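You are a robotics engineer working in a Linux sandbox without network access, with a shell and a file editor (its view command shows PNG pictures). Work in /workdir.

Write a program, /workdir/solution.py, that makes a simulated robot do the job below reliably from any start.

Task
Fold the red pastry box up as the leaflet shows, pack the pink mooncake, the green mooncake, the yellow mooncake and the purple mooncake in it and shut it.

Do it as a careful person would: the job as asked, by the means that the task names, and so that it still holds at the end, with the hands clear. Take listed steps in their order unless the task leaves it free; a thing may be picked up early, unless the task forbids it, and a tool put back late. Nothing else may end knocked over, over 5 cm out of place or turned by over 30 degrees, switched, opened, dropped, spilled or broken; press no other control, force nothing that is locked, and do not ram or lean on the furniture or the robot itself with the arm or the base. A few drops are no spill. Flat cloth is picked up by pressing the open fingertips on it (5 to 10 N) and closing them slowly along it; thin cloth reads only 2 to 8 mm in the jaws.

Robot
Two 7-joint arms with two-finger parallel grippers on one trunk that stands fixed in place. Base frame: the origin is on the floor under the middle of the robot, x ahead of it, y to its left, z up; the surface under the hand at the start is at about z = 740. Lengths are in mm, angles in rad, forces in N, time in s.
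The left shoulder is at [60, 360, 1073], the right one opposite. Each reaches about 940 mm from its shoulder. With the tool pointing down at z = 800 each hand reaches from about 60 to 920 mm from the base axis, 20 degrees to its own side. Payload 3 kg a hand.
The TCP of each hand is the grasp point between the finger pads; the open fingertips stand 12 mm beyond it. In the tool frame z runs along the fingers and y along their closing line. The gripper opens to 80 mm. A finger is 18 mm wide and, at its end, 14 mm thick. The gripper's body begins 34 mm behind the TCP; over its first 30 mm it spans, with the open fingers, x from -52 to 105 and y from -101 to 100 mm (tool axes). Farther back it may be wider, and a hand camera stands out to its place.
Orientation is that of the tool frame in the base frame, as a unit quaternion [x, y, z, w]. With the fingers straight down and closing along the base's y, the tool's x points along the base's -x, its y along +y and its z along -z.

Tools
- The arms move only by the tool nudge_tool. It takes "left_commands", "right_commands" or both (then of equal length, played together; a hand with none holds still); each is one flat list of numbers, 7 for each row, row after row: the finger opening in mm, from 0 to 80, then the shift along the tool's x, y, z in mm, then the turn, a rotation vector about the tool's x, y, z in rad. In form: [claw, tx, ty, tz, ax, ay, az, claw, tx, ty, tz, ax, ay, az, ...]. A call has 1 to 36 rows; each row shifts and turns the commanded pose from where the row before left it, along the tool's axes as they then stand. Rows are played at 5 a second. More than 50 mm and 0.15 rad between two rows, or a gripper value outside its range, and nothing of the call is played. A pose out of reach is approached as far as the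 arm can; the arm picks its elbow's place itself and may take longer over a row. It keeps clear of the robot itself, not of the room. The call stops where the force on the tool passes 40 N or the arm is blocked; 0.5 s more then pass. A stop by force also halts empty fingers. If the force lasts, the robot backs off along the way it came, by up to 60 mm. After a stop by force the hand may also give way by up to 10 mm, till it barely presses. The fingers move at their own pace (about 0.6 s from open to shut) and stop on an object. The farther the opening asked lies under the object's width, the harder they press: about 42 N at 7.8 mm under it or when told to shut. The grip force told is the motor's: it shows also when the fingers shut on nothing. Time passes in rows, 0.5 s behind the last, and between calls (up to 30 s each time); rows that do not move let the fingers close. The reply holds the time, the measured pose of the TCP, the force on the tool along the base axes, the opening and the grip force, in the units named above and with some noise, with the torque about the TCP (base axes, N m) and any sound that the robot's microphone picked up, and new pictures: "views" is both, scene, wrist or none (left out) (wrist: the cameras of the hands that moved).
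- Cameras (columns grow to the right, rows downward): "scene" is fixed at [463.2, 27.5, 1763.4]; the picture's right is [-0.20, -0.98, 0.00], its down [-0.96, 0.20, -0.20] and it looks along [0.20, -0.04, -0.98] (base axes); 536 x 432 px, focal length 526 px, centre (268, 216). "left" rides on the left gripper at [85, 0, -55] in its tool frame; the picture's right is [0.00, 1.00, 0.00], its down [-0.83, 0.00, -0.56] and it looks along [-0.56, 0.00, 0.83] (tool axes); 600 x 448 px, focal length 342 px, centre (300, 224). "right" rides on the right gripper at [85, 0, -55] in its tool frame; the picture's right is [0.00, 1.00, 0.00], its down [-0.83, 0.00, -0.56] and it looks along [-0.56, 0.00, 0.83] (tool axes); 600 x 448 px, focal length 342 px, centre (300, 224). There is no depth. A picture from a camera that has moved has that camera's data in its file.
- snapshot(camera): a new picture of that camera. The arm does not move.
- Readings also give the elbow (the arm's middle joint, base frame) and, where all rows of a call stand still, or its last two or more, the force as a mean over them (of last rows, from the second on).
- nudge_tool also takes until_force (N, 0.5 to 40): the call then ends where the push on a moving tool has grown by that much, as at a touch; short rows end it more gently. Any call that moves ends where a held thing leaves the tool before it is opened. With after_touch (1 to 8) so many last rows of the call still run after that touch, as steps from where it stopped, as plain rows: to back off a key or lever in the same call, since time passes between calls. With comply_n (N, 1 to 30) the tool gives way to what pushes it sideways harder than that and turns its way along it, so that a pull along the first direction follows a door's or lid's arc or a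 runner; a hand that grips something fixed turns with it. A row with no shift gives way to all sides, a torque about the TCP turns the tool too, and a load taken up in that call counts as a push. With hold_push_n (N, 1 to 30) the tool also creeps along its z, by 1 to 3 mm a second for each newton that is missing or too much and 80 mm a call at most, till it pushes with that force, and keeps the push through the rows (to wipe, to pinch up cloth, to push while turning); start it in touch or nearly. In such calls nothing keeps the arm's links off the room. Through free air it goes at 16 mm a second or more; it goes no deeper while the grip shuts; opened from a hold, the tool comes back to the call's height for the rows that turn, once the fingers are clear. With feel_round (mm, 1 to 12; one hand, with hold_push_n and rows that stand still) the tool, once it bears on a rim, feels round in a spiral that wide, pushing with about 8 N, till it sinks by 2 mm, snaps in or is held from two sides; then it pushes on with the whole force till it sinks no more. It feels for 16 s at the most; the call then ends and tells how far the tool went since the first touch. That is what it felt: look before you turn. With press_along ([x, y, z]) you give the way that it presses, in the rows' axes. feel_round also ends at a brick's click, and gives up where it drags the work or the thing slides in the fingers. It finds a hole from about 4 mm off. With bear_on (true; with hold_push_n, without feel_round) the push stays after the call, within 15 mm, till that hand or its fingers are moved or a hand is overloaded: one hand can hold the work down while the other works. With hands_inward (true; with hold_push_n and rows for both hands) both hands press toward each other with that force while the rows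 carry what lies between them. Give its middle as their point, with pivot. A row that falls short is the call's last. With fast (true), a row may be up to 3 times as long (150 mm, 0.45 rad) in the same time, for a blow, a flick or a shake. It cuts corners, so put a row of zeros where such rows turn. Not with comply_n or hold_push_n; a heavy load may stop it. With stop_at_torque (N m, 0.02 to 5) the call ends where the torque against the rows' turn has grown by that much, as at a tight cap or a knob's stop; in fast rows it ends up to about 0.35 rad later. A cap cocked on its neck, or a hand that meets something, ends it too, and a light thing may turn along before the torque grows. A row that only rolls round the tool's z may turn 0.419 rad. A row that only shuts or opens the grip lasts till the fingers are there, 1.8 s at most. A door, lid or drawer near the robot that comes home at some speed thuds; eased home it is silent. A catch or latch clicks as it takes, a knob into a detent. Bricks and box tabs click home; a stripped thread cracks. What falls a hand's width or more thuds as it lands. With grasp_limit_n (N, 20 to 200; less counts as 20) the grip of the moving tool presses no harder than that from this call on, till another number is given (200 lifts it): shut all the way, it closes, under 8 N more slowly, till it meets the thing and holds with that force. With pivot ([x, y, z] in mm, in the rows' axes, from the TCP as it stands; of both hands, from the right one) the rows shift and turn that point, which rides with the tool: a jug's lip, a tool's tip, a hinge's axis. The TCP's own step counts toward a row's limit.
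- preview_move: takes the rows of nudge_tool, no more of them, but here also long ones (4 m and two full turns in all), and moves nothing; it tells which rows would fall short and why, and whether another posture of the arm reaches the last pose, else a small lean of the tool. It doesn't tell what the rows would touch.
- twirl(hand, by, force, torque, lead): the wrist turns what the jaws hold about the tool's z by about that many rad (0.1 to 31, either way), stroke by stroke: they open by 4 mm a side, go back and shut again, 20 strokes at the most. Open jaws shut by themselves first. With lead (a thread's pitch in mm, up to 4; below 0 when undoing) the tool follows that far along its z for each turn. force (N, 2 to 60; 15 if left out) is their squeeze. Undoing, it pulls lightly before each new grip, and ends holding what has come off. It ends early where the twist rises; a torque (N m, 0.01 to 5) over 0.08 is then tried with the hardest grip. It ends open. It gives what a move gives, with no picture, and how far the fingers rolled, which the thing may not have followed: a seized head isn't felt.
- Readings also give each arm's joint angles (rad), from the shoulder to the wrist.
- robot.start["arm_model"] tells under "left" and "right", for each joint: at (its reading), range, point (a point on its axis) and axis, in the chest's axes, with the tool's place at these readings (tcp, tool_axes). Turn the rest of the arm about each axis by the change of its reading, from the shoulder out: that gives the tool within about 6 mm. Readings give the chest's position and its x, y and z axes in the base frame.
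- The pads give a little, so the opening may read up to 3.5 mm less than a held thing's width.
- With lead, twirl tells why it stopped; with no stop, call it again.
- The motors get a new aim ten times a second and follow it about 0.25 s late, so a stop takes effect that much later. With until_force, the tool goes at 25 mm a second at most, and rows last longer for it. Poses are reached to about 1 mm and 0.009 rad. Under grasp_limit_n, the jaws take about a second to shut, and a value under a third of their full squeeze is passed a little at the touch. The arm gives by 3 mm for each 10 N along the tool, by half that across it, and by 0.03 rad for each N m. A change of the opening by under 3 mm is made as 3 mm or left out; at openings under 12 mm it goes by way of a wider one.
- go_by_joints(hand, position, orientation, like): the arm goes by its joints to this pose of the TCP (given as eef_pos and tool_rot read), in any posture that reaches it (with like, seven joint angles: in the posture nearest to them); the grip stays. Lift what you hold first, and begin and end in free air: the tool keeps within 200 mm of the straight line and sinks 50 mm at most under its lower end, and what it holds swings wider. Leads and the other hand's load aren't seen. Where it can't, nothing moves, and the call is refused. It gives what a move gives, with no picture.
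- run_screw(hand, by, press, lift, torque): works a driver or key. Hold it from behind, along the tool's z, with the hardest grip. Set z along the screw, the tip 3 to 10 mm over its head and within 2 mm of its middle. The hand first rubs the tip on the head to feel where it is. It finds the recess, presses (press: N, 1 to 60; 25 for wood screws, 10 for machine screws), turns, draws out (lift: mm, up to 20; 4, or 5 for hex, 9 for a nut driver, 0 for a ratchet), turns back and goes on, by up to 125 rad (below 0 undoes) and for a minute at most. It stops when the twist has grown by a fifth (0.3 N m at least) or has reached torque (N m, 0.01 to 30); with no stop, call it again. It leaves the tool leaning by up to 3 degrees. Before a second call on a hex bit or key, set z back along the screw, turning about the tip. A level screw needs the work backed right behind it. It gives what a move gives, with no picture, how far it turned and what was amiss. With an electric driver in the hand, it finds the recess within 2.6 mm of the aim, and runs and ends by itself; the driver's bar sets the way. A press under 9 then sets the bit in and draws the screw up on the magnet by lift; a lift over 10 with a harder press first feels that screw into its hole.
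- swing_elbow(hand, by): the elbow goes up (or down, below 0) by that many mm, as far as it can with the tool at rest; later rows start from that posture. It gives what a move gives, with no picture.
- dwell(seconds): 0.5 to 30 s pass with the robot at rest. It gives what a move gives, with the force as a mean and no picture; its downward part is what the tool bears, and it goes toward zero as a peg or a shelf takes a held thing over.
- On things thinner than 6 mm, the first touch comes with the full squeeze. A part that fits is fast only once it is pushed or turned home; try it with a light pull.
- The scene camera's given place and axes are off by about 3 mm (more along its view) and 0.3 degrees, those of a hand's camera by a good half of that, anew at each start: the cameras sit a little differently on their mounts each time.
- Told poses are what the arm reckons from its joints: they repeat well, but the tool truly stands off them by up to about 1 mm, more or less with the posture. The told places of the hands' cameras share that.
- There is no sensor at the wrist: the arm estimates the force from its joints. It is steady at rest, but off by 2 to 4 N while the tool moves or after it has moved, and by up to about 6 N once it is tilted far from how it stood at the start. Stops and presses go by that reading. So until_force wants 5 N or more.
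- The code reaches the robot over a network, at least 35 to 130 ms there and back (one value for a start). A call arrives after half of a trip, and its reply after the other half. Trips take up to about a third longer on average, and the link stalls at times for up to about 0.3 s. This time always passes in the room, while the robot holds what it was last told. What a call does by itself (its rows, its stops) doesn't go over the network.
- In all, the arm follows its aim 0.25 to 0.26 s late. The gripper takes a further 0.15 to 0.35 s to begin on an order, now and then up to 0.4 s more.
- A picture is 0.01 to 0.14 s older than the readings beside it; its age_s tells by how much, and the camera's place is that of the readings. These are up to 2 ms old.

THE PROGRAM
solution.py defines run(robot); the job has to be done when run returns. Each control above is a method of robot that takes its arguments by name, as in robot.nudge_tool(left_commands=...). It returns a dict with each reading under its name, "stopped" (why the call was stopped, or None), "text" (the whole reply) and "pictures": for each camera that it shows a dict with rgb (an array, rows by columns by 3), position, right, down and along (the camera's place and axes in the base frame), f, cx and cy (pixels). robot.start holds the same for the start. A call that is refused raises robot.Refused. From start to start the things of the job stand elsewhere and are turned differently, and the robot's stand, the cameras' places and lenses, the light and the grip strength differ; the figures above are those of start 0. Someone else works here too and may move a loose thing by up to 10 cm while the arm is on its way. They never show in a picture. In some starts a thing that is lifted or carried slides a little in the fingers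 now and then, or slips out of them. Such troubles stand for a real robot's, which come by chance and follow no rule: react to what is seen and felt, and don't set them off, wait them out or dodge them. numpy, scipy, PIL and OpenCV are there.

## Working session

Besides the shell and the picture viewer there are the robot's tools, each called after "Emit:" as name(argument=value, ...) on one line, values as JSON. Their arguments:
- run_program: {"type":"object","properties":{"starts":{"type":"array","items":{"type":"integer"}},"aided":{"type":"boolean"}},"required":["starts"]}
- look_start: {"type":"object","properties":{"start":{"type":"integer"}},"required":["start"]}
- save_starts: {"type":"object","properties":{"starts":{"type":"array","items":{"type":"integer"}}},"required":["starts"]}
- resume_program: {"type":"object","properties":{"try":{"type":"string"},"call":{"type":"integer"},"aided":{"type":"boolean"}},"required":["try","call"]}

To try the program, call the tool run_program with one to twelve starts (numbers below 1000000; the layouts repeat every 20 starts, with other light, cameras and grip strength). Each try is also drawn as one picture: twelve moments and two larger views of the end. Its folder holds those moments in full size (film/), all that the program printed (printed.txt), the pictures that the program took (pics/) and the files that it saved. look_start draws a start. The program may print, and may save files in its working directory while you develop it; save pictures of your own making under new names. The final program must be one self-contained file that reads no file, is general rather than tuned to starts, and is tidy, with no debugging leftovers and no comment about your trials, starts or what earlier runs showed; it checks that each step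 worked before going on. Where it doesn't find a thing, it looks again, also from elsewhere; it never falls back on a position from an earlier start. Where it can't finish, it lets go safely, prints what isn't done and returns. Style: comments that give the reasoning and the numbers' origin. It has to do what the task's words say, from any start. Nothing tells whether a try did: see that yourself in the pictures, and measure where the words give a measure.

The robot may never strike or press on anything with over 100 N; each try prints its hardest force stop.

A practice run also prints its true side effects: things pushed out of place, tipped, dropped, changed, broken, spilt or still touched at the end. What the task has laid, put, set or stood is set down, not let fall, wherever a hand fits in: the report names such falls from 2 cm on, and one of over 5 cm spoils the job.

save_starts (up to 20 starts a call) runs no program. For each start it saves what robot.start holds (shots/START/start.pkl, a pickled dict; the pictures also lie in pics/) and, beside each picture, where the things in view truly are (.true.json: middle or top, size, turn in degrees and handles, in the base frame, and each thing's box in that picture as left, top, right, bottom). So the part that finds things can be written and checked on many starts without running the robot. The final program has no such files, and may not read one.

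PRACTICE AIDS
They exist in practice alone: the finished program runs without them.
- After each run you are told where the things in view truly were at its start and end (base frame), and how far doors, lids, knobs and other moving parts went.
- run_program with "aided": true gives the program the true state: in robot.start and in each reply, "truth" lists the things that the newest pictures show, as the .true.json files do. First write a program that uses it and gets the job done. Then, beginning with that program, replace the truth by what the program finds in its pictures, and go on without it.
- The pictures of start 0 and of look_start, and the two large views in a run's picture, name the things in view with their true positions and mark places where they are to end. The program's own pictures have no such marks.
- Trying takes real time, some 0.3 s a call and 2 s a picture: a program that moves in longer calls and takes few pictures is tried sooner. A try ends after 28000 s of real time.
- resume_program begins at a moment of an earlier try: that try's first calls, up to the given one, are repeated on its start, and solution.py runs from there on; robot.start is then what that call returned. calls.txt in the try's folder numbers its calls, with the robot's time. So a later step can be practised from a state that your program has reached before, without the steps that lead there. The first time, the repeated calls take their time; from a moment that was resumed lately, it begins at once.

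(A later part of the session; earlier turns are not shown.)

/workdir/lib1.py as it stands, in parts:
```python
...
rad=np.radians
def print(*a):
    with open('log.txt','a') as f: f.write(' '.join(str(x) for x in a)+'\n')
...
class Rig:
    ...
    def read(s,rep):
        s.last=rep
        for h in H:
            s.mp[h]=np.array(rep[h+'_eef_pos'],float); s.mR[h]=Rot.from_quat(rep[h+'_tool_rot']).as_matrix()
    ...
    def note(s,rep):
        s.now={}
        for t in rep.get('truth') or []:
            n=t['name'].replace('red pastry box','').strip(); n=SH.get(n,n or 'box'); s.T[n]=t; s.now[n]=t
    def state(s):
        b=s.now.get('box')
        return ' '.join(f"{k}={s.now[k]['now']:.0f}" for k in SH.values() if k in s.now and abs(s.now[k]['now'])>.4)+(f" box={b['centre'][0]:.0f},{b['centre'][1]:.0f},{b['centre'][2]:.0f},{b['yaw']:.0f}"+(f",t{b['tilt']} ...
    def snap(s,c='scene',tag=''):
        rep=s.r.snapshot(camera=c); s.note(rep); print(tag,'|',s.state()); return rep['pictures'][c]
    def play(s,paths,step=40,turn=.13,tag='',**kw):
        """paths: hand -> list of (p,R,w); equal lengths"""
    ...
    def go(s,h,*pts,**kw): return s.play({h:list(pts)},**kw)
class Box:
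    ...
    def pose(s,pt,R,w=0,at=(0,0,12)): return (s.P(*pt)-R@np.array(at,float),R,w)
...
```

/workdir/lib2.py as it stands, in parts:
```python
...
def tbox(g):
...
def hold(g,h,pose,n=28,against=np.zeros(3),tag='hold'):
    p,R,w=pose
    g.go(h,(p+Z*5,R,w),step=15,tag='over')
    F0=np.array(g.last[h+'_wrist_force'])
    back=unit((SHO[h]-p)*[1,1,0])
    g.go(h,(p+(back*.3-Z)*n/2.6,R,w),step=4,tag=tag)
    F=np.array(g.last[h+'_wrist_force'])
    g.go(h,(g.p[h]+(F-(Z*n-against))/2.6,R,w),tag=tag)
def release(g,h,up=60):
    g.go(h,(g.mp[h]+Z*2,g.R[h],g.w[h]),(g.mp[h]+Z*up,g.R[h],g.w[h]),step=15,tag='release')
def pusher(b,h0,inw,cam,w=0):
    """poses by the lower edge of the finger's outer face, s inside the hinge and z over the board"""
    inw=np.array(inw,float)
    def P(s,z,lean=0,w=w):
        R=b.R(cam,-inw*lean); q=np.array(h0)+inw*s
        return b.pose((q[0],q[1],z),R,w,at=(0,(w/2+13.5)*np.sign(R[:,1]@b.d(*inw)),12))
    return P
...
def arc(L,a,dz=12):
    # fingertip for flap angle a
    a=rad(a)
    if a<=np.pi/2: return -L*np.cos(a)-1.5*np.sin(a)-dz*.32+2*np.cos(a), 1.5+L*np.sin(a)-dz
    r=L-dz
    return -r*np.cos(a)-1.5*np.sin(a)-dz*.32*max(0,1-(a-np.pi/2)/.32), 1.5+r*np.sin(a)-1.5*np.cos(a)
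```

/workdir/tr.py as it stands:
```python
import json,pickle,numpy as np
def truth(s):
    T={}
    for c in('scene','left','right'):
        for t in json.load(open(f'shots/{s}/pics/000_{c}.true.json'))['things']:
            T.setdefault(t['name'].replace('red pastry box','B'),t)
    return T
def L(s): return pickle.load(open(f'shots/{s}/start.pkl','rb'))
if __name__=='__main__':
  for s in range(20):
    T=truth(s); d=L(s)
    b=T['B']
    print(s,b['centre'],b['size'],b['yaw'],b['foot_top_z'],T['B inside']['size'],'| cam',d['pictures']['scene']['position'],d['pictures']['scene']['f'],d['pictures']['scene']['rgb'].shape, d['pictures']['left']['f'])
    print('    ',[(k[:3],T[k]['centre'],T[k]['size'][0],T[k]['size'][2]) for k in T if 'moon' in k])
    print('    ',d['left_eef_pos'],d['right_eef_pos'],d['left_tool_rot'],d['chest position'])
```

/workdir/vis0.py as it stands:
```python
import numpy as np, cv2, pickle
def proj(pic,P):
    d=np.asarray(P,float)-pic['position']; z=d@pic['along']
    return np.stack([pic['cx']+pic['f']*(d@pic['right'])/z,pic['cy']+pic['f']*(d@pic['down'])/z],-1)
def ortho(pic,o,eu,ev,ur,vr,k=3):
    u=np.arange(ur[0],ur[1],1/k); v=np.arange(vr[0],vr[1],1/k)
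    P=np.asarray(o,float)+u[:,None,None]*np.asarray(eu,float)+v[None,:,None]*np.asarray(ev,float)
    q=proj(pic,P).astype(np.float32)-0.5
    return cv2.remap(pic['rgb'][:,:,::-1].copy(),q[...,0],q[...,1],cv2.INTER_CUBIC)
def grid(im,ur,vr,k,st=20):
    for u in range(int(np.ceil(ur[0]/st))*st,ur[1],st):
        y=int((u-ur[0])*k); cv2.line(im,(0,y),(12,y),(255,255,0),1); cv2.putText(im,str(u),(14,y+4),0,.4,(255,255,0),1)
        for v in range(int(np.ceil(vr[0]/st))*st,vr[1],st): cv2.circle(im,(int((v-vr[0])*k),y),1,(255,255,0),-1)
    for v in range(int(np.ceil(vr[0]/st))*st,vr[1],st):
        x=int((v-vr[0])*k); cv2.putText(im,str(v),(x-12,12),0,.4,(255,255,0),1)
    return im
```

View /workdir/v/a.png

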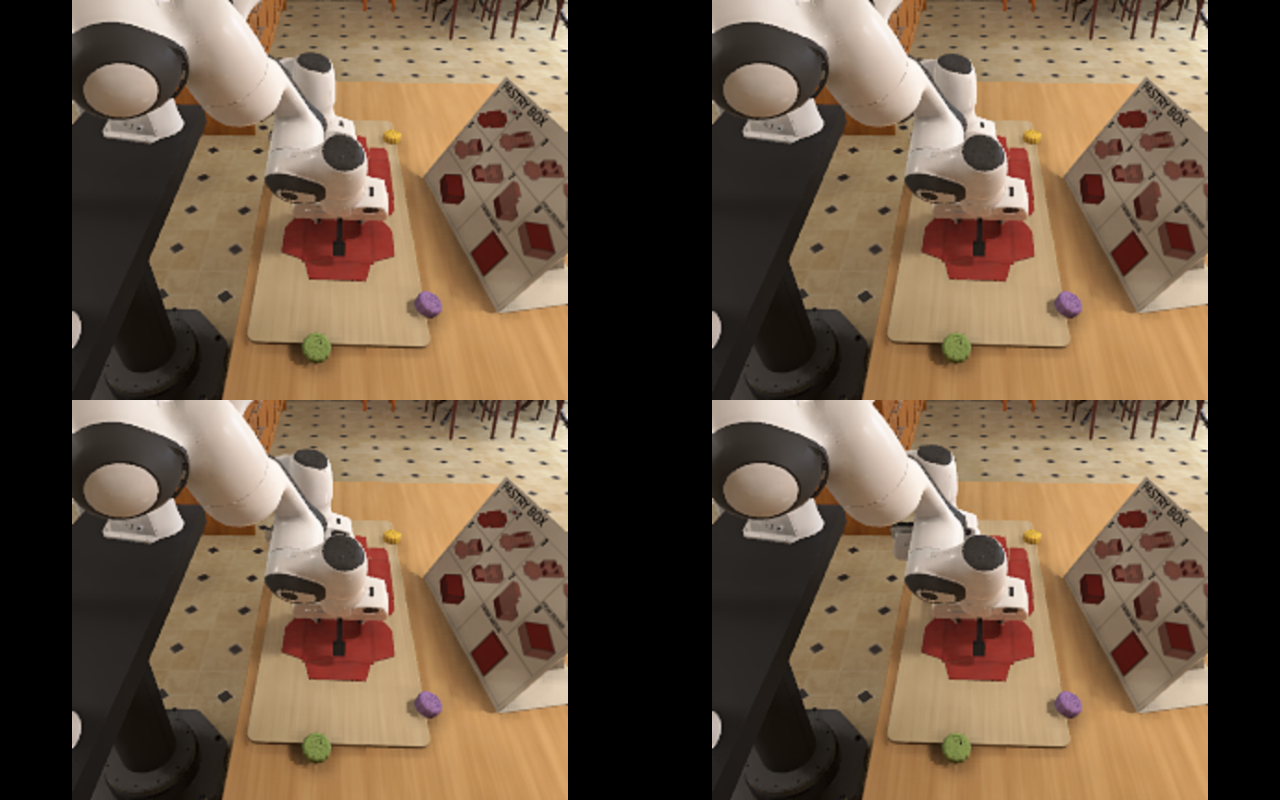

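View /workdir/v/b.png

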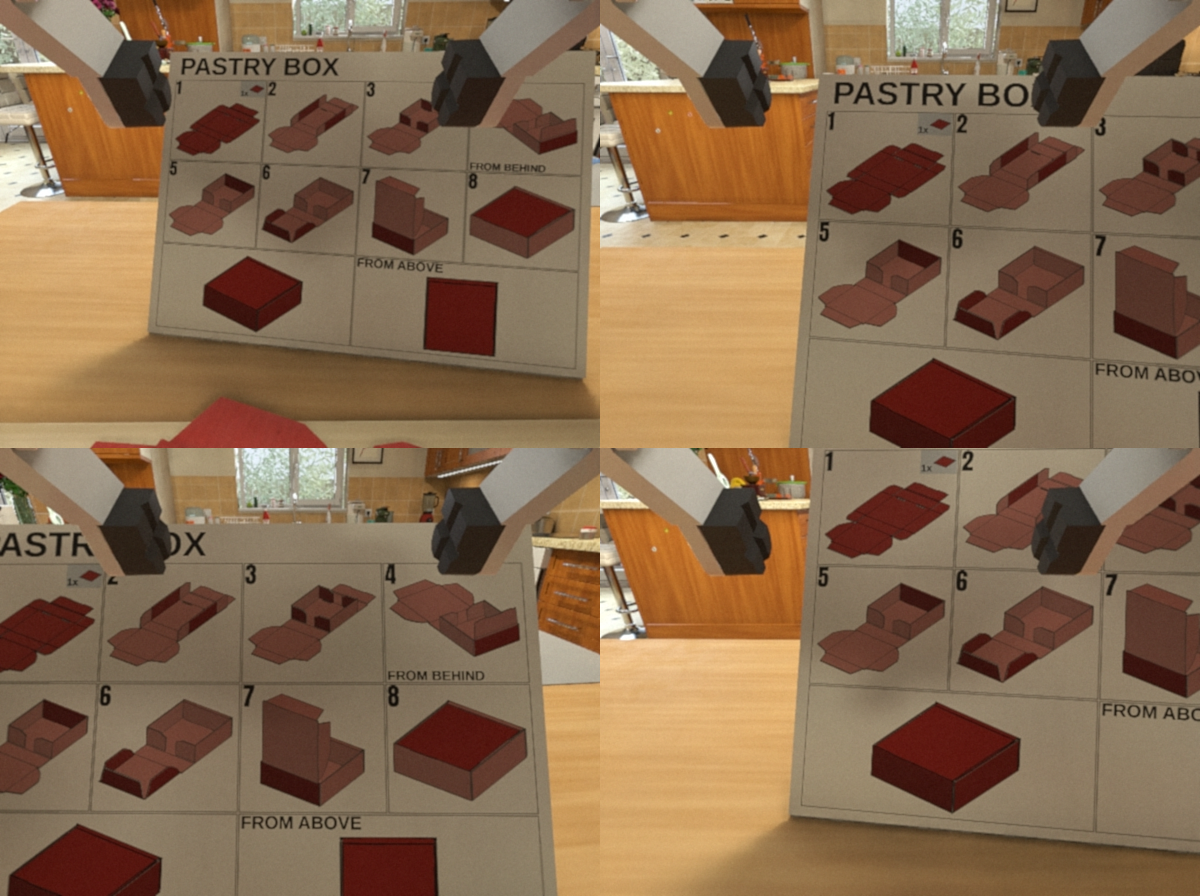

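```bash
cd /workdir && cat runs/012_start3/calls.txt | cut -c1-150 | head -14
cat > solution.py <<'E'
import sys
sys.path.insert(0,'/workdir')
from lib2 import *
from lib1 import print
def run(robot):
    g=Rig(robot); g.snap(); b=tbox(g); g.other=0
    F,L=b.F,b.L
    g.w[F]=0
    P=pusher(b,(-76.5,45),(1,0),(0,-1))
    def dw(t,tag):
        rep=robot.dwell(seconds=t); g.read(rep); g.note(rep); print(tag,'t=%.0f'%rep['t'],np.array(rep[F+'_wrist_force']),g.state())
    dw(.5,'base')
    for a1,t in ((100,0),(100,5),(100,20),(125,0),(145,0),(145,5),(145,20)):
        g.go(F,*[P(*arc(53,a)) for a in np.linspace(30,a1,9)],step=20,tag=f'to{a1}')
        if t: dw(t,'held')
        g.go(F,*[P(*arc(53,a)) for a in np.linspace(a1,60,4)],P(-60,30),P(-60,16),step=20,tag=f'back')
    dw(20,'rest')
    g.snap()
E
```

```text
1 3.3 s nudge_tool
2 3.4 s snapshot
3 4.9 s nudge_tool
4 6.5 s nudge_tool
5 7.2 s nudge_tool
6 8.6 s nudge_tool
7 11.1 s nudge_tool
8 13.7 s nudge_tool
9 16.2 s nudge_tool
10 18.4 s nudge_tool
11 20.4 s nudge_tool
12 22.3 s nudge_tool
13 24.7 s nudge_tool
14 26.8 s nudge_tool
```

Emit:
resume_program(try="012_start3", call=10, aided=true)

```text
start 3: the program ran to its end; ended at 124 s after 22 calls; force stops 0; side effects: pastry box lid is still touched; picture: runs/013_start3/film.png
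truly, at the start (base frame, mm): red pastry box middle [587.0, 116.0, 750.0], turned 180.0 degrees; pink mooncake middle [513.0, 362.0, 760.0], turned 149.0 degrees; red pastry box inside top [587.0, 114.0, 752.0], turned 180.0 degrees; green mooncake middle [546.0, -371.0, 757.0], turned -61.0 degrees; yellow mooncake middle [737.0, 293.0, 760.0], turned -5.0 degrees; purple mooncake middle [748.0, -278.0, 759.0], turned -95.0 degrees; red pastry box lid flap middle [585.0, -194.0, 750.0], turned to 0.0 degrees (shut 90.0, open 0.0); red pastry box right lid wing middle [493.0, -98.0, 750.0], turned to 0.0 degrees (shut 90.0, open 0.0); red pastry box lid middle [585.0, -95.0, 750.0], turned to 0.0 degrees (shut 90.0, open 0.0); red pastry box left lid wing middle [678.0, -99.0, 750.0], turned to 0.0 degrees (shut 90.0, open 0.0); red pastry box right back ear middle [483.0, 9.0, 750.0], turned to 0.0 degrees (shut 90.0, open 0.0); red pastry box back wall middle [586.0, 8.0, 750.0], turned to -0.0 degrees (shut 90.0, open 0.0); red pastry box right front ear middle [484.0, 224.0, 750.0], turned to -0.0 degrees (shut 90.0, open 0.0); maple pastry board middle [586.0, 22.0, 744.0], turned -90.0 degrees; red pastry box inner wall middle [588.0, 283.0, 750.0], turned to 0.0 degrees (shut 90.0, open 0.0); red pastry box wall top middle [588.0, 254.0, 750.0], turned to 0.0 degrees (shut 90.0, open 0.0)
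truly, at the end (base frame, mm): red pastry box middle [589.0, 114.0, 750.0], turned 179.0 degrees; pink mooncake middle [513.0, 361.0, 760.0], turned 149.0 degrees; red pastry box inside top [589.0, 112.0, 752.0], turned 179.0 degrees; green mooncake middle [546.0, -372.0, 757.0], turned -61.0 degrees; yellow mooncake middle [737.0, 293.0, 760.0], turned -5.0 degrees; purple mooncake middle [749.0, -278.0, 759.0], turned -96.0 degrees; red pastry box lid middle [584.0, -98.0, 750.0], turned to 0.0 degrees (shut 90.0, open 0.0); red pastry box back wall middle [587.0, 5.0, 750.0], turned to -0.0 degrees (shut 90.0, open 0.0); red pastry box right side middle [511.0, 115.0, 777.0], turned to 85.2 degrees (shut 90.0, open 0.0); maple pastry board middle [586.0, 22.0, 744.0], turned -90.0 degrees; red pastry box right back ear middle [508.0, 8.0, 777.0], turned to -0.6 degrees (shut 90.0, open 0.0); red pastry box left lid wing middle [677.0, -103.0, 751.0], turned to 0.1 degrees (shut 90.0, open 0.0); red pastry box right lid wing middle [492.0, -99.0, 751.0], turned to 0.1 degrees (shut 90.0, open 0.0); red pastry box left back ear middle [690.0, 4.0, 751.0], turned to 0.5 degrees (shut 90.0, open 0.0); red pastry box lid flap middle [582.0, -196.0, 750.0], turned to 0.0 degrees (shut 90.0, open 0.0); red pastry box right front ear middle [513.0, 223.0, 777.0], turned to -0.6 degrees (shut 90.0, open 0.0)
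truly, parts that move: red pastry box lid flap turns from 90 (shut) to 0 (open) degrees: 0 at the start, 0 to 0 on the way, 0 at the end; red pastry box right lid wing turns from 90 (shut) to 0 (open) degrees: 0 at the start, 0 to 0.1 on the way, 0.1 at the end; red pastry box lid turns from 90 (shut) to 0 (open) degrees: 0 at the start, 0 to 4.1 on the way, 0 at the end; red pastry box left lid wing turns from 90 (shut) to 0 (open) degrees: 0 at the start, 0 to 0.1 on the way, 0.1 at the end; red pastry box right back ear turns from 90 (shut) to 0 (open) degrees: 0 at the start, -13.8 to 0 on the way, -0.6 at the end; red pastry box back wall turns from 90 (shut) to 0 (open) degrees: -0 at the start, -2.9 to -0 on the way, -0 at the end; red pastry box right front ear turns from 90 (shut) to 0 (open) degrees: -0 at the start, -13.6 to -0 on the way, -0.6 at the end; red pastry box inner wall turns from 90 (shut) to 0 (open) degrees: 0 at the start, 0 to 0 on the way, 0 at the end
```

```bash
cd /workdir && ./lg
```

```text
/workdir/runs/013_start3/
 | lBE=0 rS=25 box=591,114,750,179
base t=20 [1.3 0.8 0.3] lBE=0 rS=25 box=591,114,750,179
to100 t=22 l e[ 0.1 -1.2  1.1] F[-3.7  1.4  1.2] | lBE=0 rS=97 box=591,114,750,179
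back t=24 l e[ 0.3 -0.3  0.6] F[-0.3  1.  -0.3] | lBE=0 rS=48 box=590,114,751,179
to100 t=26 l e[-0.  -0.8  1.1] F[-5.1 -0.1  1.3] | lBE=0 rS=97 box=590,114,750,179
held t=32 [-4.6 -0.3  0.8] lBE=0 rS=98 box=590,114,750,179
back t=34 l e[-0.  -0.2  0.6] F[ 0.9 -0.2  0.1] | lBE=0 rS=56 box=590,114,751,179
to100 t=36 l e[ 0.4 -0.2  0.9] F[-3.8 -0.5  1.6] | lBE=0 rS=99 box=590,114,750,179
held t=57 [-3.9 -0.7  0.8] lBE=0 rS=99 box=590,114,750,179
back t=59 l e[ 0.7 -0.7  1. ] F[ 0.4  1.2 -0.5] | lBE=0 rS=58 box=590,114,750,179
to125 t=61 l e[ 0.4 -0.7  0.6] F[-4.  -0.6  0.9] | lBE=0 rS=126 box=590,114,750,179
back t=63 l e[ 0.3 -1.   0.9] F[ 1.   1.9 -0.4] | lBE=0 rS=63 box=589,114,750,179
to145 t=65 l e[-2.3 -0.4  2.7] F[-10.9   1.4   6.5] | rFE=-3 rBE=-3 lBE=0 rS=139 box=589,114,750,179
back t=68 l e[ 0.7 -0.3  1.2] F[ 0.8  0.1 -0.8] | rFE=-1 rBE=-1 lBE=0 rS=71 box=589,114,750,179
to145 t=70 l e[-2.5 -0.4  2.6] F[-12.4   1.5   7.3] | rFE=-4 rBE=-4 lBE=0 rS=139 box=589,114,750,179
held t=76 [-7.5  0.3  4.1] rFE=-13 rBE=-13 lBE=0 rS=142 box=590,114,750,179
back t=78 l e[ 1.4 -0.9  1.5] F[-0.6  0.5 -0.3] | rFE=-0 rBE=-0 lBE=0 rS=83 box=590,114,750,179
to145 t=81 l e[-1.8 -0.4  2.8] F[-13.    0.3   6.5] | rFE=-4 rBE=-4 lBE=0 rS=139 box=590,114,750,179
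held t=101 [-6.5 -0.8  3.2] rFE=-14 rBE=-14 lBE=0 rS=143 box=591,114,750,178
back t=104 l e[ 0.9 -0.5  1.5] F[ 0.   1.3 -1. ] | rFE=-1 rBE=-1 lBE=0 rS=85 box=591,114,750,178
rest t=124 [-0.1  1.4 -1.1] rFE=-1 rBE=-1 lBE=0 rS=85 box=589,114,750,179
 | rFE=-1 rBE=-1 lBE=0 rS=85 box=589,114,750,179
```

```bash
cd /workdir && cat > lay.py <<'E'
from tr import *
import sys
sys.path.insert(0,'.')
from lib1 import Box
np.set_printoptions(precision=0,suppress=True,linewidth=200)
for s in range(20):
    T=truth(s); t=T['B']; b=Box(t['centre'],t['yaw'])
    uv=lambda p:np.array([(np.array(p)-b.o)@b.u,(np.array(p)-b.o)@b.v])
    bd=T['maple pastry board']
    print(s,t['centre'][:2],t['yaw'],'board',uv(bd['centre']),(bd['yaw']-t['yaw'])%180-90,bd['size'][:2],' '.join(k[0:2]+str(uv(T[k]['centre']))+(f"t{T[k]['tilt']}" if T[k]['tilt'] else '')+f"z{T[k]['centre'][2]-749:.0f}" for k in T if 'moon' in k and 'goal' not in k))
E
python3 lay.py
```

```text
Traceback (most recent call last):
  File "/workdir/lay.py", line 9, in <module>
    bd=T['maple pastry board']
       ~^^^^^^^^^^^^^^^^^^^^^^
KeyError: 'maple pastry board'
```

```bash
cd /workdir && sed -i "s/bd=T\['maple pastry board'\]/bd=[T[k] for k in T if 'board' in k or 'mat' in k][0]/; s/'board',uv/bd['name'],uv/" lay.py && python3 lay.py; python3 -c "
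from tr import *
print({k for s in range(20) for k in truth(s)})"
```

```text
{'B right front ear', 'B left front ear', 'purple mooncake', 'pink mooncake', 'B lid flap', 'B inside', 'B', 'B back wall', 'B right lid wing', 'B left back ear', 'B right side', 'maple pastry board', 'B wall top', 'yellow mooncake', 'green mooncake', 'pastry box leaflet', 'B right back ear', 'B front wall', 'B left lid wing', 'B lid', 'B left side', 'B inner wall'}Traceback (most recent call last):
  File "/workdir/lay.py", line 9, in <module>
    bd=[T[k] for k in T if 'board' in k or 'mat' in k][0]
       ~~~~~~~~~~~~~~~~~~~~~~~~~~~~~~~~~~~~~~~~~~~~~~~^^^
IndexError: list index out of range
```

```bash
cd /workdir && cat > lay.py <<'E'
from tr import *
import sys
sys.path.insert(0,'.')
from lib1 import Box
np.set_printoptions(precision=0,suppress=True,linewidth=200)
for s in range(20):
    T=truth(s); t=T['B']; b=Box(t['centre'],t['yaw'])
    uv=lambda p:np.array([(np.array(p)-b.o)@b.u,(np.array(p)-b.o)@b.v])
    bd=T.get('maple pastry board'); lf=T.get('pastry box leaflet')
    print(s,t['centre'][:2],t['yaw'],*(('board',uv(bd['centre']),(bd['yaw']-t['yaw'])%180-90) if bd else ()),*(('leaf',uv(lf['centre']),lf['size'],lf['yaw']) if lf else ()),' '.join(k[0:2]+str(uv(T[k]['centre']))+(f"t{T[k]['tilt']}" if T[k]['tilt'] else '')+f"z{T[k]['centre'][2]-749:.0f}" for k in T if 'moon' in k and 'goal' not in k))
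E
python3 lay.py
```

```text
0 [637.0, -46.0] -17.0 pi[-218.  372.]z11 gr[  92. -229.]z11 ye[ -0. 421.]z11 pu[ 189. -176.]z11
1 [600.0, 194.0] 180.0 pi[ -76. -253.]z11 gr[-40. 473.]z11 ye[ 180. -164.]t13z7 pu[107. 450.]z11
2 [512.0, 59.0] 179.0 pi[  13. -301.]t15z8 gr[-71. 438.]z11 ye[  92. -303.]t15z8 pu[114. 329.]z11
3 [587.0, 116.0] 180.0 board [-1. 94.] 0.0 pi[ -74. -246.]z11 gr[-41. 487.]t15z8 ye[ 150. -177.]z11 pu[161. 394.]t22z10
4 [607.0, 71.0] -179.0 pi[ -17. -302.]t14z7 gr[-86. 437.]z11 ye[ 119. -186.]z11 pu[120. 433.]z11
5 [562.0, 80.0] -179.0 pi[ -38. -228.]z11 gr[ 29. 371.]z11 ye[258. -99.]z2 pu[129. 415.]z11
6 [691.0, -56.0] 7.0 pi[-15. 381.]z11 gr[ -69. -256.]z11 ye[150. 351.]z11 pu[  56. -256.]z11
7 [615.0, 104.0] 179.0 pi[ -88. -251.]z11 gr[ 38. 472.]z11 ye[  52. -265.]z11 pu[144. 324.]z11
8 [600.0, 194.0] 180.0 pi[ -67. -268.]z11 gr[-71. 403.]z11 ye[ 167. -228.]t20z9 pu[178. 395.]t13z7
9 [562.0, 203.0] -179.0 board [-1. 94.] 0.0 pi[-101. -258.]z11 gr[-27. 451.]z11 ye[ 106. -241.]z11 pu[ 49. 374.]z11
10 [514.0, 243.0] 179.0 pi[ -89. -292.]t21z10 gr[-64. 458.]z11 ye[ 157. -184.]z11 pu[ 65. 451.]z11
11 [592.0, 276.0] 179.0 pi[-102. -253.]z11 gr[ 11. 480.]t21z10 ye[ 140. -191.]z11 pu[164. 427.]t22z10
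12 [480.0, 186.0] 180.0 pi[ -25. -298.]t16z8 gr[-93. 368.]z11 ye[ 169. -210.]t19z9 pu[155. 185.]z11
13 [511.0, 96.0] 169.0 board [ 20. 146.] 13.0 leaf [359.  94.] [420.0, 193.0, 265.0] -77.0 pi[-157. -198.]z11 gr[-17. 447.]z11 ye[ 104. -257.]t14z8 pu[224. 487.]z11
14 [562.0, 101.0] 175.0 pi[-100. -273.]z11 ye[ 125. -258.]z11 pu[191. 365.]z11
15 [642.0, 33.0] -180.0 pi[  46. -257.]z11 gr[ 41. 481.]t20z9 ye[ 148. -263.]z11 pu[123. 480.]t20z10
16 [535.0, 159.0] -178.0 pi[ -67. -234.]z11 gr[-92. 403.]z11 ye[ 138. -182.]z11 pu[ 72. 445.]z11
17 [500.0, -10.0] -178.0 board [-0. 94.] 0.0 pi[ -52. -301.]t15z8 gr[-53. 382.]z11 ye[ 135. -228.]z11 pu[135. 343.]z11
18 [541.0, 82.0] -180.0 leaf [297. 162.] [420.0, 193.0, 265.0] -89.0 pi[ -18. -293.]t20z9 gr[-31. 454.]z11 ye[ 292. -257.]z2 pu[110. 456.]z11
19 [548.0, 89.0] 25.0 pi[112. 382.]z11 gr[-194. -217.]z11 ye[194.  92.]z11 pu[   9. -284.]z11
```

```bash
cd /workdir && python3 - <<'E'
from tr import *
from vis0 import *
ims=[]
for s in (0,6,13,19,14,11):
    d=L(s); p=d['pictures']['scene']; t=truth(s)['B']
    for k in('position','right','down','along'): p[k]=np.array(p[k])
    c=t['centre']
    im=ortho(p,(0,0,749),(-1,0,0),(0,-1,0),(-c[0]-300,-c[0]+260),(-480,480),.65)
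    cv2.putText(im,str(s),(5,20),0,.8,(255,255,0),2); ims.append(im[:364,:624])
cv2.imwrite('v/a.png',np.vstack([np.hstack(ims[i:i+2]) for i in (0,2,4)]))
E
```

```text
(no output)
```

View /workdir/v/a.png

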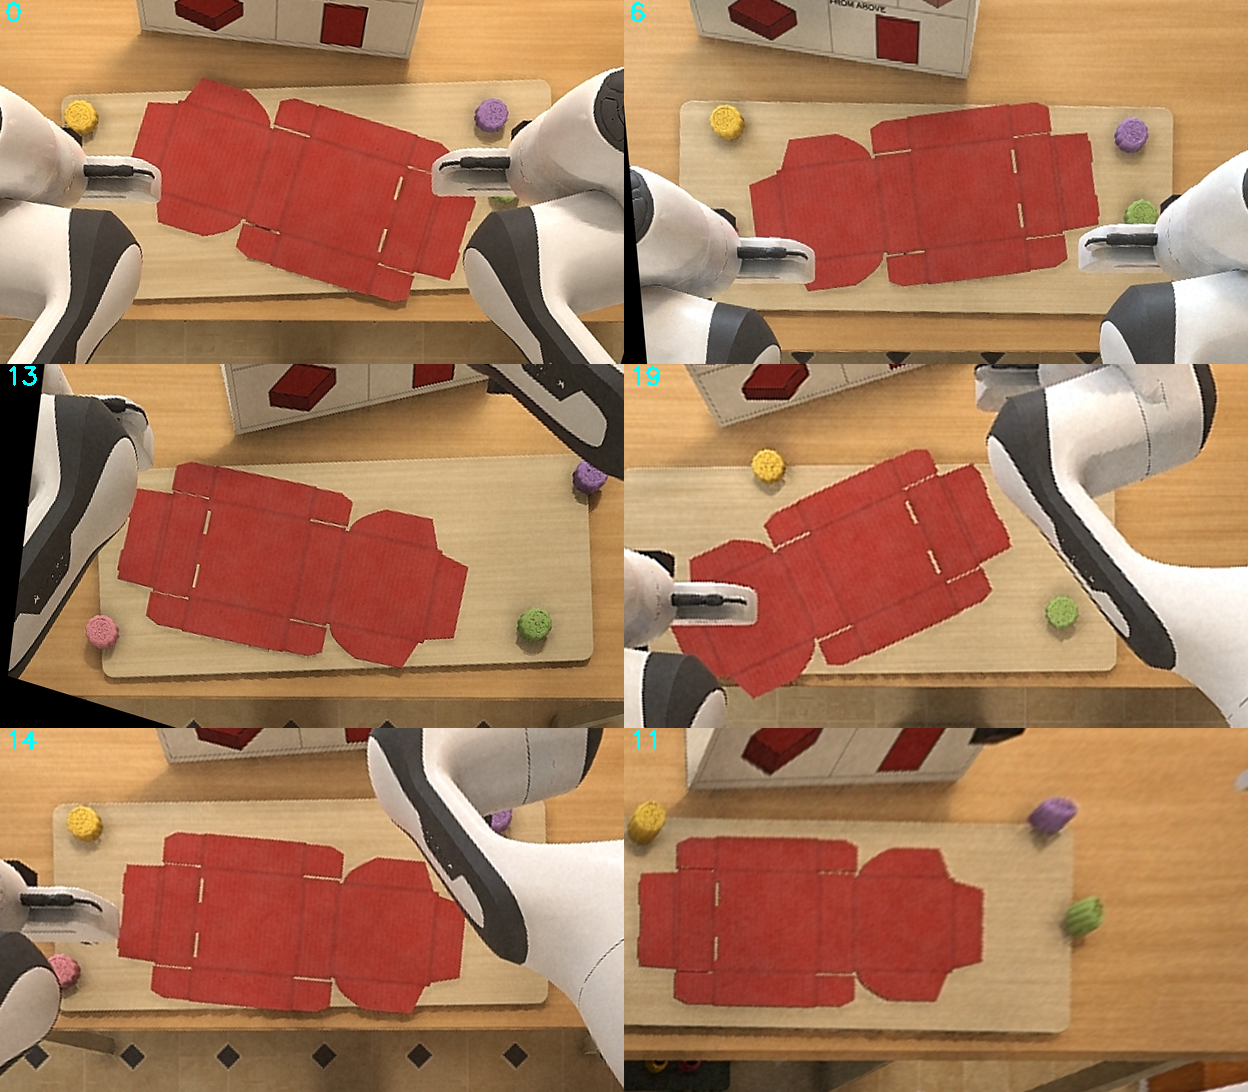

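```bash
cd /workdir && cat > job.py <<'E'
from lib2 import *
from lib1 import print
sin=lambda a:np.sin(rad(a)); cos=lambda a:np.cos(rad(a))
def dw(g,t,tag='dwell'):
    rep=g.r.dwell(seconds=t); g.read(rep); g.note(rep); print(tag,'t=%.0f'%rep['t'],*[np.array(rep[h+'_wrist_force']) for h in H],'|',g.state())
def up(g,h,z,w=None):
    p=g.p[h].copy(); p[2]=749+12+z
    return (p,g.R[h],g.w[h] if w is None else w)
def flap(g,h,P,L,top,wait=3.5,lean=0):
    g.go(h,P(-L-7,70,lean),tag='above')
    g.go(h,P(-L-7,6,lean),step=25,tag='over')
    g.go(h,P(-L-7,-.3,lean),P(-L+7,-.3,lean),step=3,tag='edge')
    g.go(h,*[P(-L*cos(x)+7*(1-x/140),L*sin(x),lean*(1-x/60)) for x in np.arange(3,61,3)],tag='prise')
    g.go(h,*[P(*arc(L,a)) for a in np.linspace(45,top,11)],step=12,tag='overfold')
    dw(g,wait)
    g.go(h,*[P(*arc(L,a)) for a in np.linspace(top,65,5)],P(-L*.7,L*.6),P(-L*.7,75),step=25,tag='off')
def walls(g):
    b=tbox(g); F,L=b.F,b.L
    Rh=b.R((0,1),(0,25))
    g.play({L:[b.pose((0,165,80),Rh,80)],F:[pusher(b,(-76.5,45),(1,0),(0,-1))(-60,70)]},tag='above')
    hold(g,L,b.pose((0,165,3),Rh,80),28,-4*b.u)
    flap(g,F,pusher(b,(-76.5,45),(1,0),(0,-1)),53,148)
    g.snap()
    g.go(L,(g.p[L]-50*b.u,g.R[L],80),step=8,tag='drag')
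    F0=np.array(g.last[L+'_wrist_force'])
    g.go(L,(g.p[L]+(F0-(Z*28-4*b.u))/2.6,g.R[L],80),tag='rehold')
    g.snap(); b=tbox(g)
    flap(g,F,pusher(b,(76.5,45),(-1,0),(0,-1)),53,148,lean=-6)
    g.snap()
def ear(g,b,h,sg,ep,top=155):
    R=b.R((0,ep))
    def P(a,z=32):
        r=36+8*np.clip((a-90)/60,0,1)
        d=np.array([-sg*sin(a),ep*cos(a)]); n=np.array([sg*cos(a),ep*sin(a)])
        q=np.array([sg*76.5,ep*78.3])+r*d+n*(1.5+14*abs(n[0])+9*abs(n[1]))
        return b.pose((*q,z),R,0)
    g.go(h,P(-25,70),P(-25),tag='ear')
    g.go(h,*[P(a) for a in np.linspace(-25,top,13)],step=15,tag='sweep')
    dw(g,3)
    g.go(h,*[P(a) for a in np.linspace(top,60,5)],P(60,70),step=30,tag='off')
def ears(g):
    g.snap(); b=tbox(g); F,L=b.F,b.L
    for sg in (1,-1): ear(g,b,F,sg,-1)
    g.snap(F)
    release(g,L,70)
    Rh=b.R((0,-1),(0,-25))
    g.go(F,b.pose((0,-118,70),Rh,80))
    hold(g,F,b.pose((0,-118,3),Rh,80),16)
    for sg in (1,-1): ear(g,b,L,sg,1)
    g.snap(L); g.snap()
    release(g,F,70)
def front(g):
    g.snap(); b=tbox(g); F,L=b.F,b.L
    Rh=b.R((0,1),(0,25))
    R=b.R((-1,0)); sg=np.sign(R[:,1]@b.v)
    C=lambda v,z,w=0: b.pose((0,v,z),R,w,at=(0,sg*(w/2+13.5),12))
    g.play({L:[b.pose((0,165,70),Rh,80)],F:[C(-200,70)]},tag='above')
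    hold(g,L,b.pose((0,165,3),Rh,80),28,-4*b.v)
    g.go(F,C(-200,6),step=25,tag='over')
    g.go(F,C(-200,-.3),C(-185,-.3),step=3,tag='edge'); g.snap(F)
    g.go(F,*[C(-139-53*cos(x)+7*(1-x/140),53*sin(x)) for x in np.arange(3,55,3)],tag='prise'); g.snap(F)
    g.go(F,C(-146,58),C(-120,78),step=8,tag='raise'); g.snap(F)
    g.go(F,C(-100,82,40),C(-100,82,40),C(-100,82,40),tag='open'); g.snap(F)
    g.go(F,C(-82,83,40),C(-66,77,40),step=8,tag='over'); g.snap(F)
    g.go(F,C(-56,68,40),C(-37.5,61,40),step=8,tag='flat'); g.snap(F)
    g.go(F,C(-37.5,42,40),step=6,tag='down'); g.snap(F)
    g.go(F,C(-37.5,25,40),step=6,tag='down'); g.snap(F)
    g.go(F,*[C(-45.5,25,24)]*3,tag='close'); g.snap(F)
    g.go(F,*[b.pose((0,-78,25),R,4)]*4,tag='close'); g.snap(F)
    g.go(F,*[b.pose((0,-78,25),R,24)]*4,b.pose((0,-78,90),R,24),tag='open'); g.snap(F); g.snap()
E
cat > solution.py <<'E'
import sys
sys.path.insert(0,'/workdir')
from job import *
def run(robot):
    g=Rig(robot)
    walls(g); ears(g); front(g)
E
```

```text
(no output)
```

Emit:
run_program(starts=[3], aided=true)

```text
start 3: the program ran to its end; ended at 129 s after 78 calls; force stops 2, the hardest at 48 N; side effects: pastry box lid is still touched; pastry box front is still touched; picture: runs/014_start3/film.png
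truly, at the start (base frame, mm): red pastry box middle [587.0, 116.0, 750.0], turned 180.0 degrees; pink mooncake middle [513.0, 362.0, 760.0], turned 149.0 degrees; red pastry box inside top [587.0, 114.0, 752.0], turned 180.0 degrees; green mooncake middle [546.0, -371.0, 757.0], turned -61.0 degrees; yellow mooncake middle [737.0, 293.0, 760.0], turned -5.0 degrees; purple mooncake middle [748.0, -278.0, 759.0], turned -95.0 degrees; red pastry box lid flap middle [585.0, -194.0, 750.0], turned to 0.0 degrees (shut 90.0, open 0.0); red pastry box right lid wing middle [493.0, -98.0, 750.0], turned to 0.0 degrees (shut 90.0, open 0.0); red pastry box lid middle [585.0, -95.0, 750.0], turned to 0.0 degrees (shut 90.0, open 0.0); red pastry box left lid wing middle [678.0, -99.0, 750.0], turned to 0.0 degrees (shut 90.0, open 0.0); red pastry box right back ear middle [483.0, 9.0, 750.0], turned to 0.0 degrees (shut 90.0, open 0.0); red pastry box back wall middle [586.0, 8.0, 750.0], turned to -0.0 degrees (shut 90.0, open 0.0); red pastry box right front ear middle [484.0, 224.0, 750.0], turned to -0.0 degrees (shut 90.0, open 0.0); maple pastry board middle [586.0, 22.0, 744.0], turned -90.0 degrees; red pastry box inner wall middle [588.0, 283.0, 750.0], turned to 0.0 degrees (shut 90.0, open 0.0); red pastry box wall top middle [588.0, 254.0, 750.0], turned to 0.0 degrees (shut 90.0, open 0.0)
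truly, at the end (base frame, mm): red pastry box middle [496.0, -10.0, 858.0], turned 176.0 degrees; pink mooncake middle [514.0, 361.0, 760.0], turned 149.0 degrees; green mooncake middle [546.0, -372.0, 757.0], turned -61.0 degrees; yellow mooncake middle [737.0, 293.0, 760.0], turned -5.0 degrees; purple mooncake middle [750.0, -278.0, 759.0], turned -96.0 degrees; red pastry box back wall middle [492.0, -75.0, 771.0], turned to 1.2 degrees (shut 90.0, open 0.0); red pastry box lid middle [485.0, -167.0, 751.0], turned to 52.6 degrees (shut 90.0, open 0.0); red pastry box left back ear middle [573.0, -100.0, 787.0], turned to 0.6 degrees (shut 90.0, open 0.0); red pastry box inner wall middle [502.0, 65.0, 843.0], turned to -0.4 degrees (shut 90.0, open 0.0); red pastry box right back ear middle [408.0, -89.0, 787.0], turned to -0.6 degrees (shut 90.0, open 0.0); red pastry box left lid wing middle [577.0, -177.0, 751.0], turned to -0.1 degrees (shut 90.0, open 0.0); red pastry box right lid wing middle [393.0, -164.0, 750.0], turned to -1.2 degrees (shut 90.0, open 0.0); red pastry box front wall middle [500.0, 47.0, 899.0], turned to -124.4 degrees (shut 90.0, open 0.0); red pastry box lid flap middle [478.0, -265.0, 751.0], turned to 1.3 degrees (shut 90.0, open 0.0); red pastry box left side middle [578.0, -37.0, 874.0], turned to 75.3 degrees (shut 90.0, open 0.0); maple pastry board middle [586.0, 22.0, 744.0], turned -90.0 degrees
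truly, parts that move: red pastry box lid flap turns from 90 (shut) to 0 (open) degrees: 0 at the start, 0 to 1.4 on the way, 1.3 at the end; red pastry box right lid wing turns from 90 (shut) to 0 (open) degrees: 0 at the start, -1.2 to 0.2 on the way, -1.2 at the end; red pastry box lid turns from 90 (shut) to 0 (open) degrees: 0 at the start, 0 to 53.9 on the way, 52.6 at the end; red pastry box left lid wing turns from 90 (shut) to 0 (open) degrees: 0 at the start, -0.9 to 0.1 on the way, -0.1 at the end; red pastry box right back ear turns from 90 (shut) to 0 (open) degrees: 0 at the start, -10.5 to 0 on the way, -0.6 at the end; red pastry box back wall turns from 90 (shut) to 0 (open) degrees: -0 at the start, -1.5 to 2.3 on the way, 1.2 at the end; red pastry box right front ear turns from 90 (shut) to 0 (open) degrees: -0 at the start, -10.2 to -0 on the way, -0.5 at the end; red pastry box inner wall turns from 90 (shut) to 0 (open) degrees: 0 at the start, -12.9 to 7.1 on the way, -0.4 at the end
```

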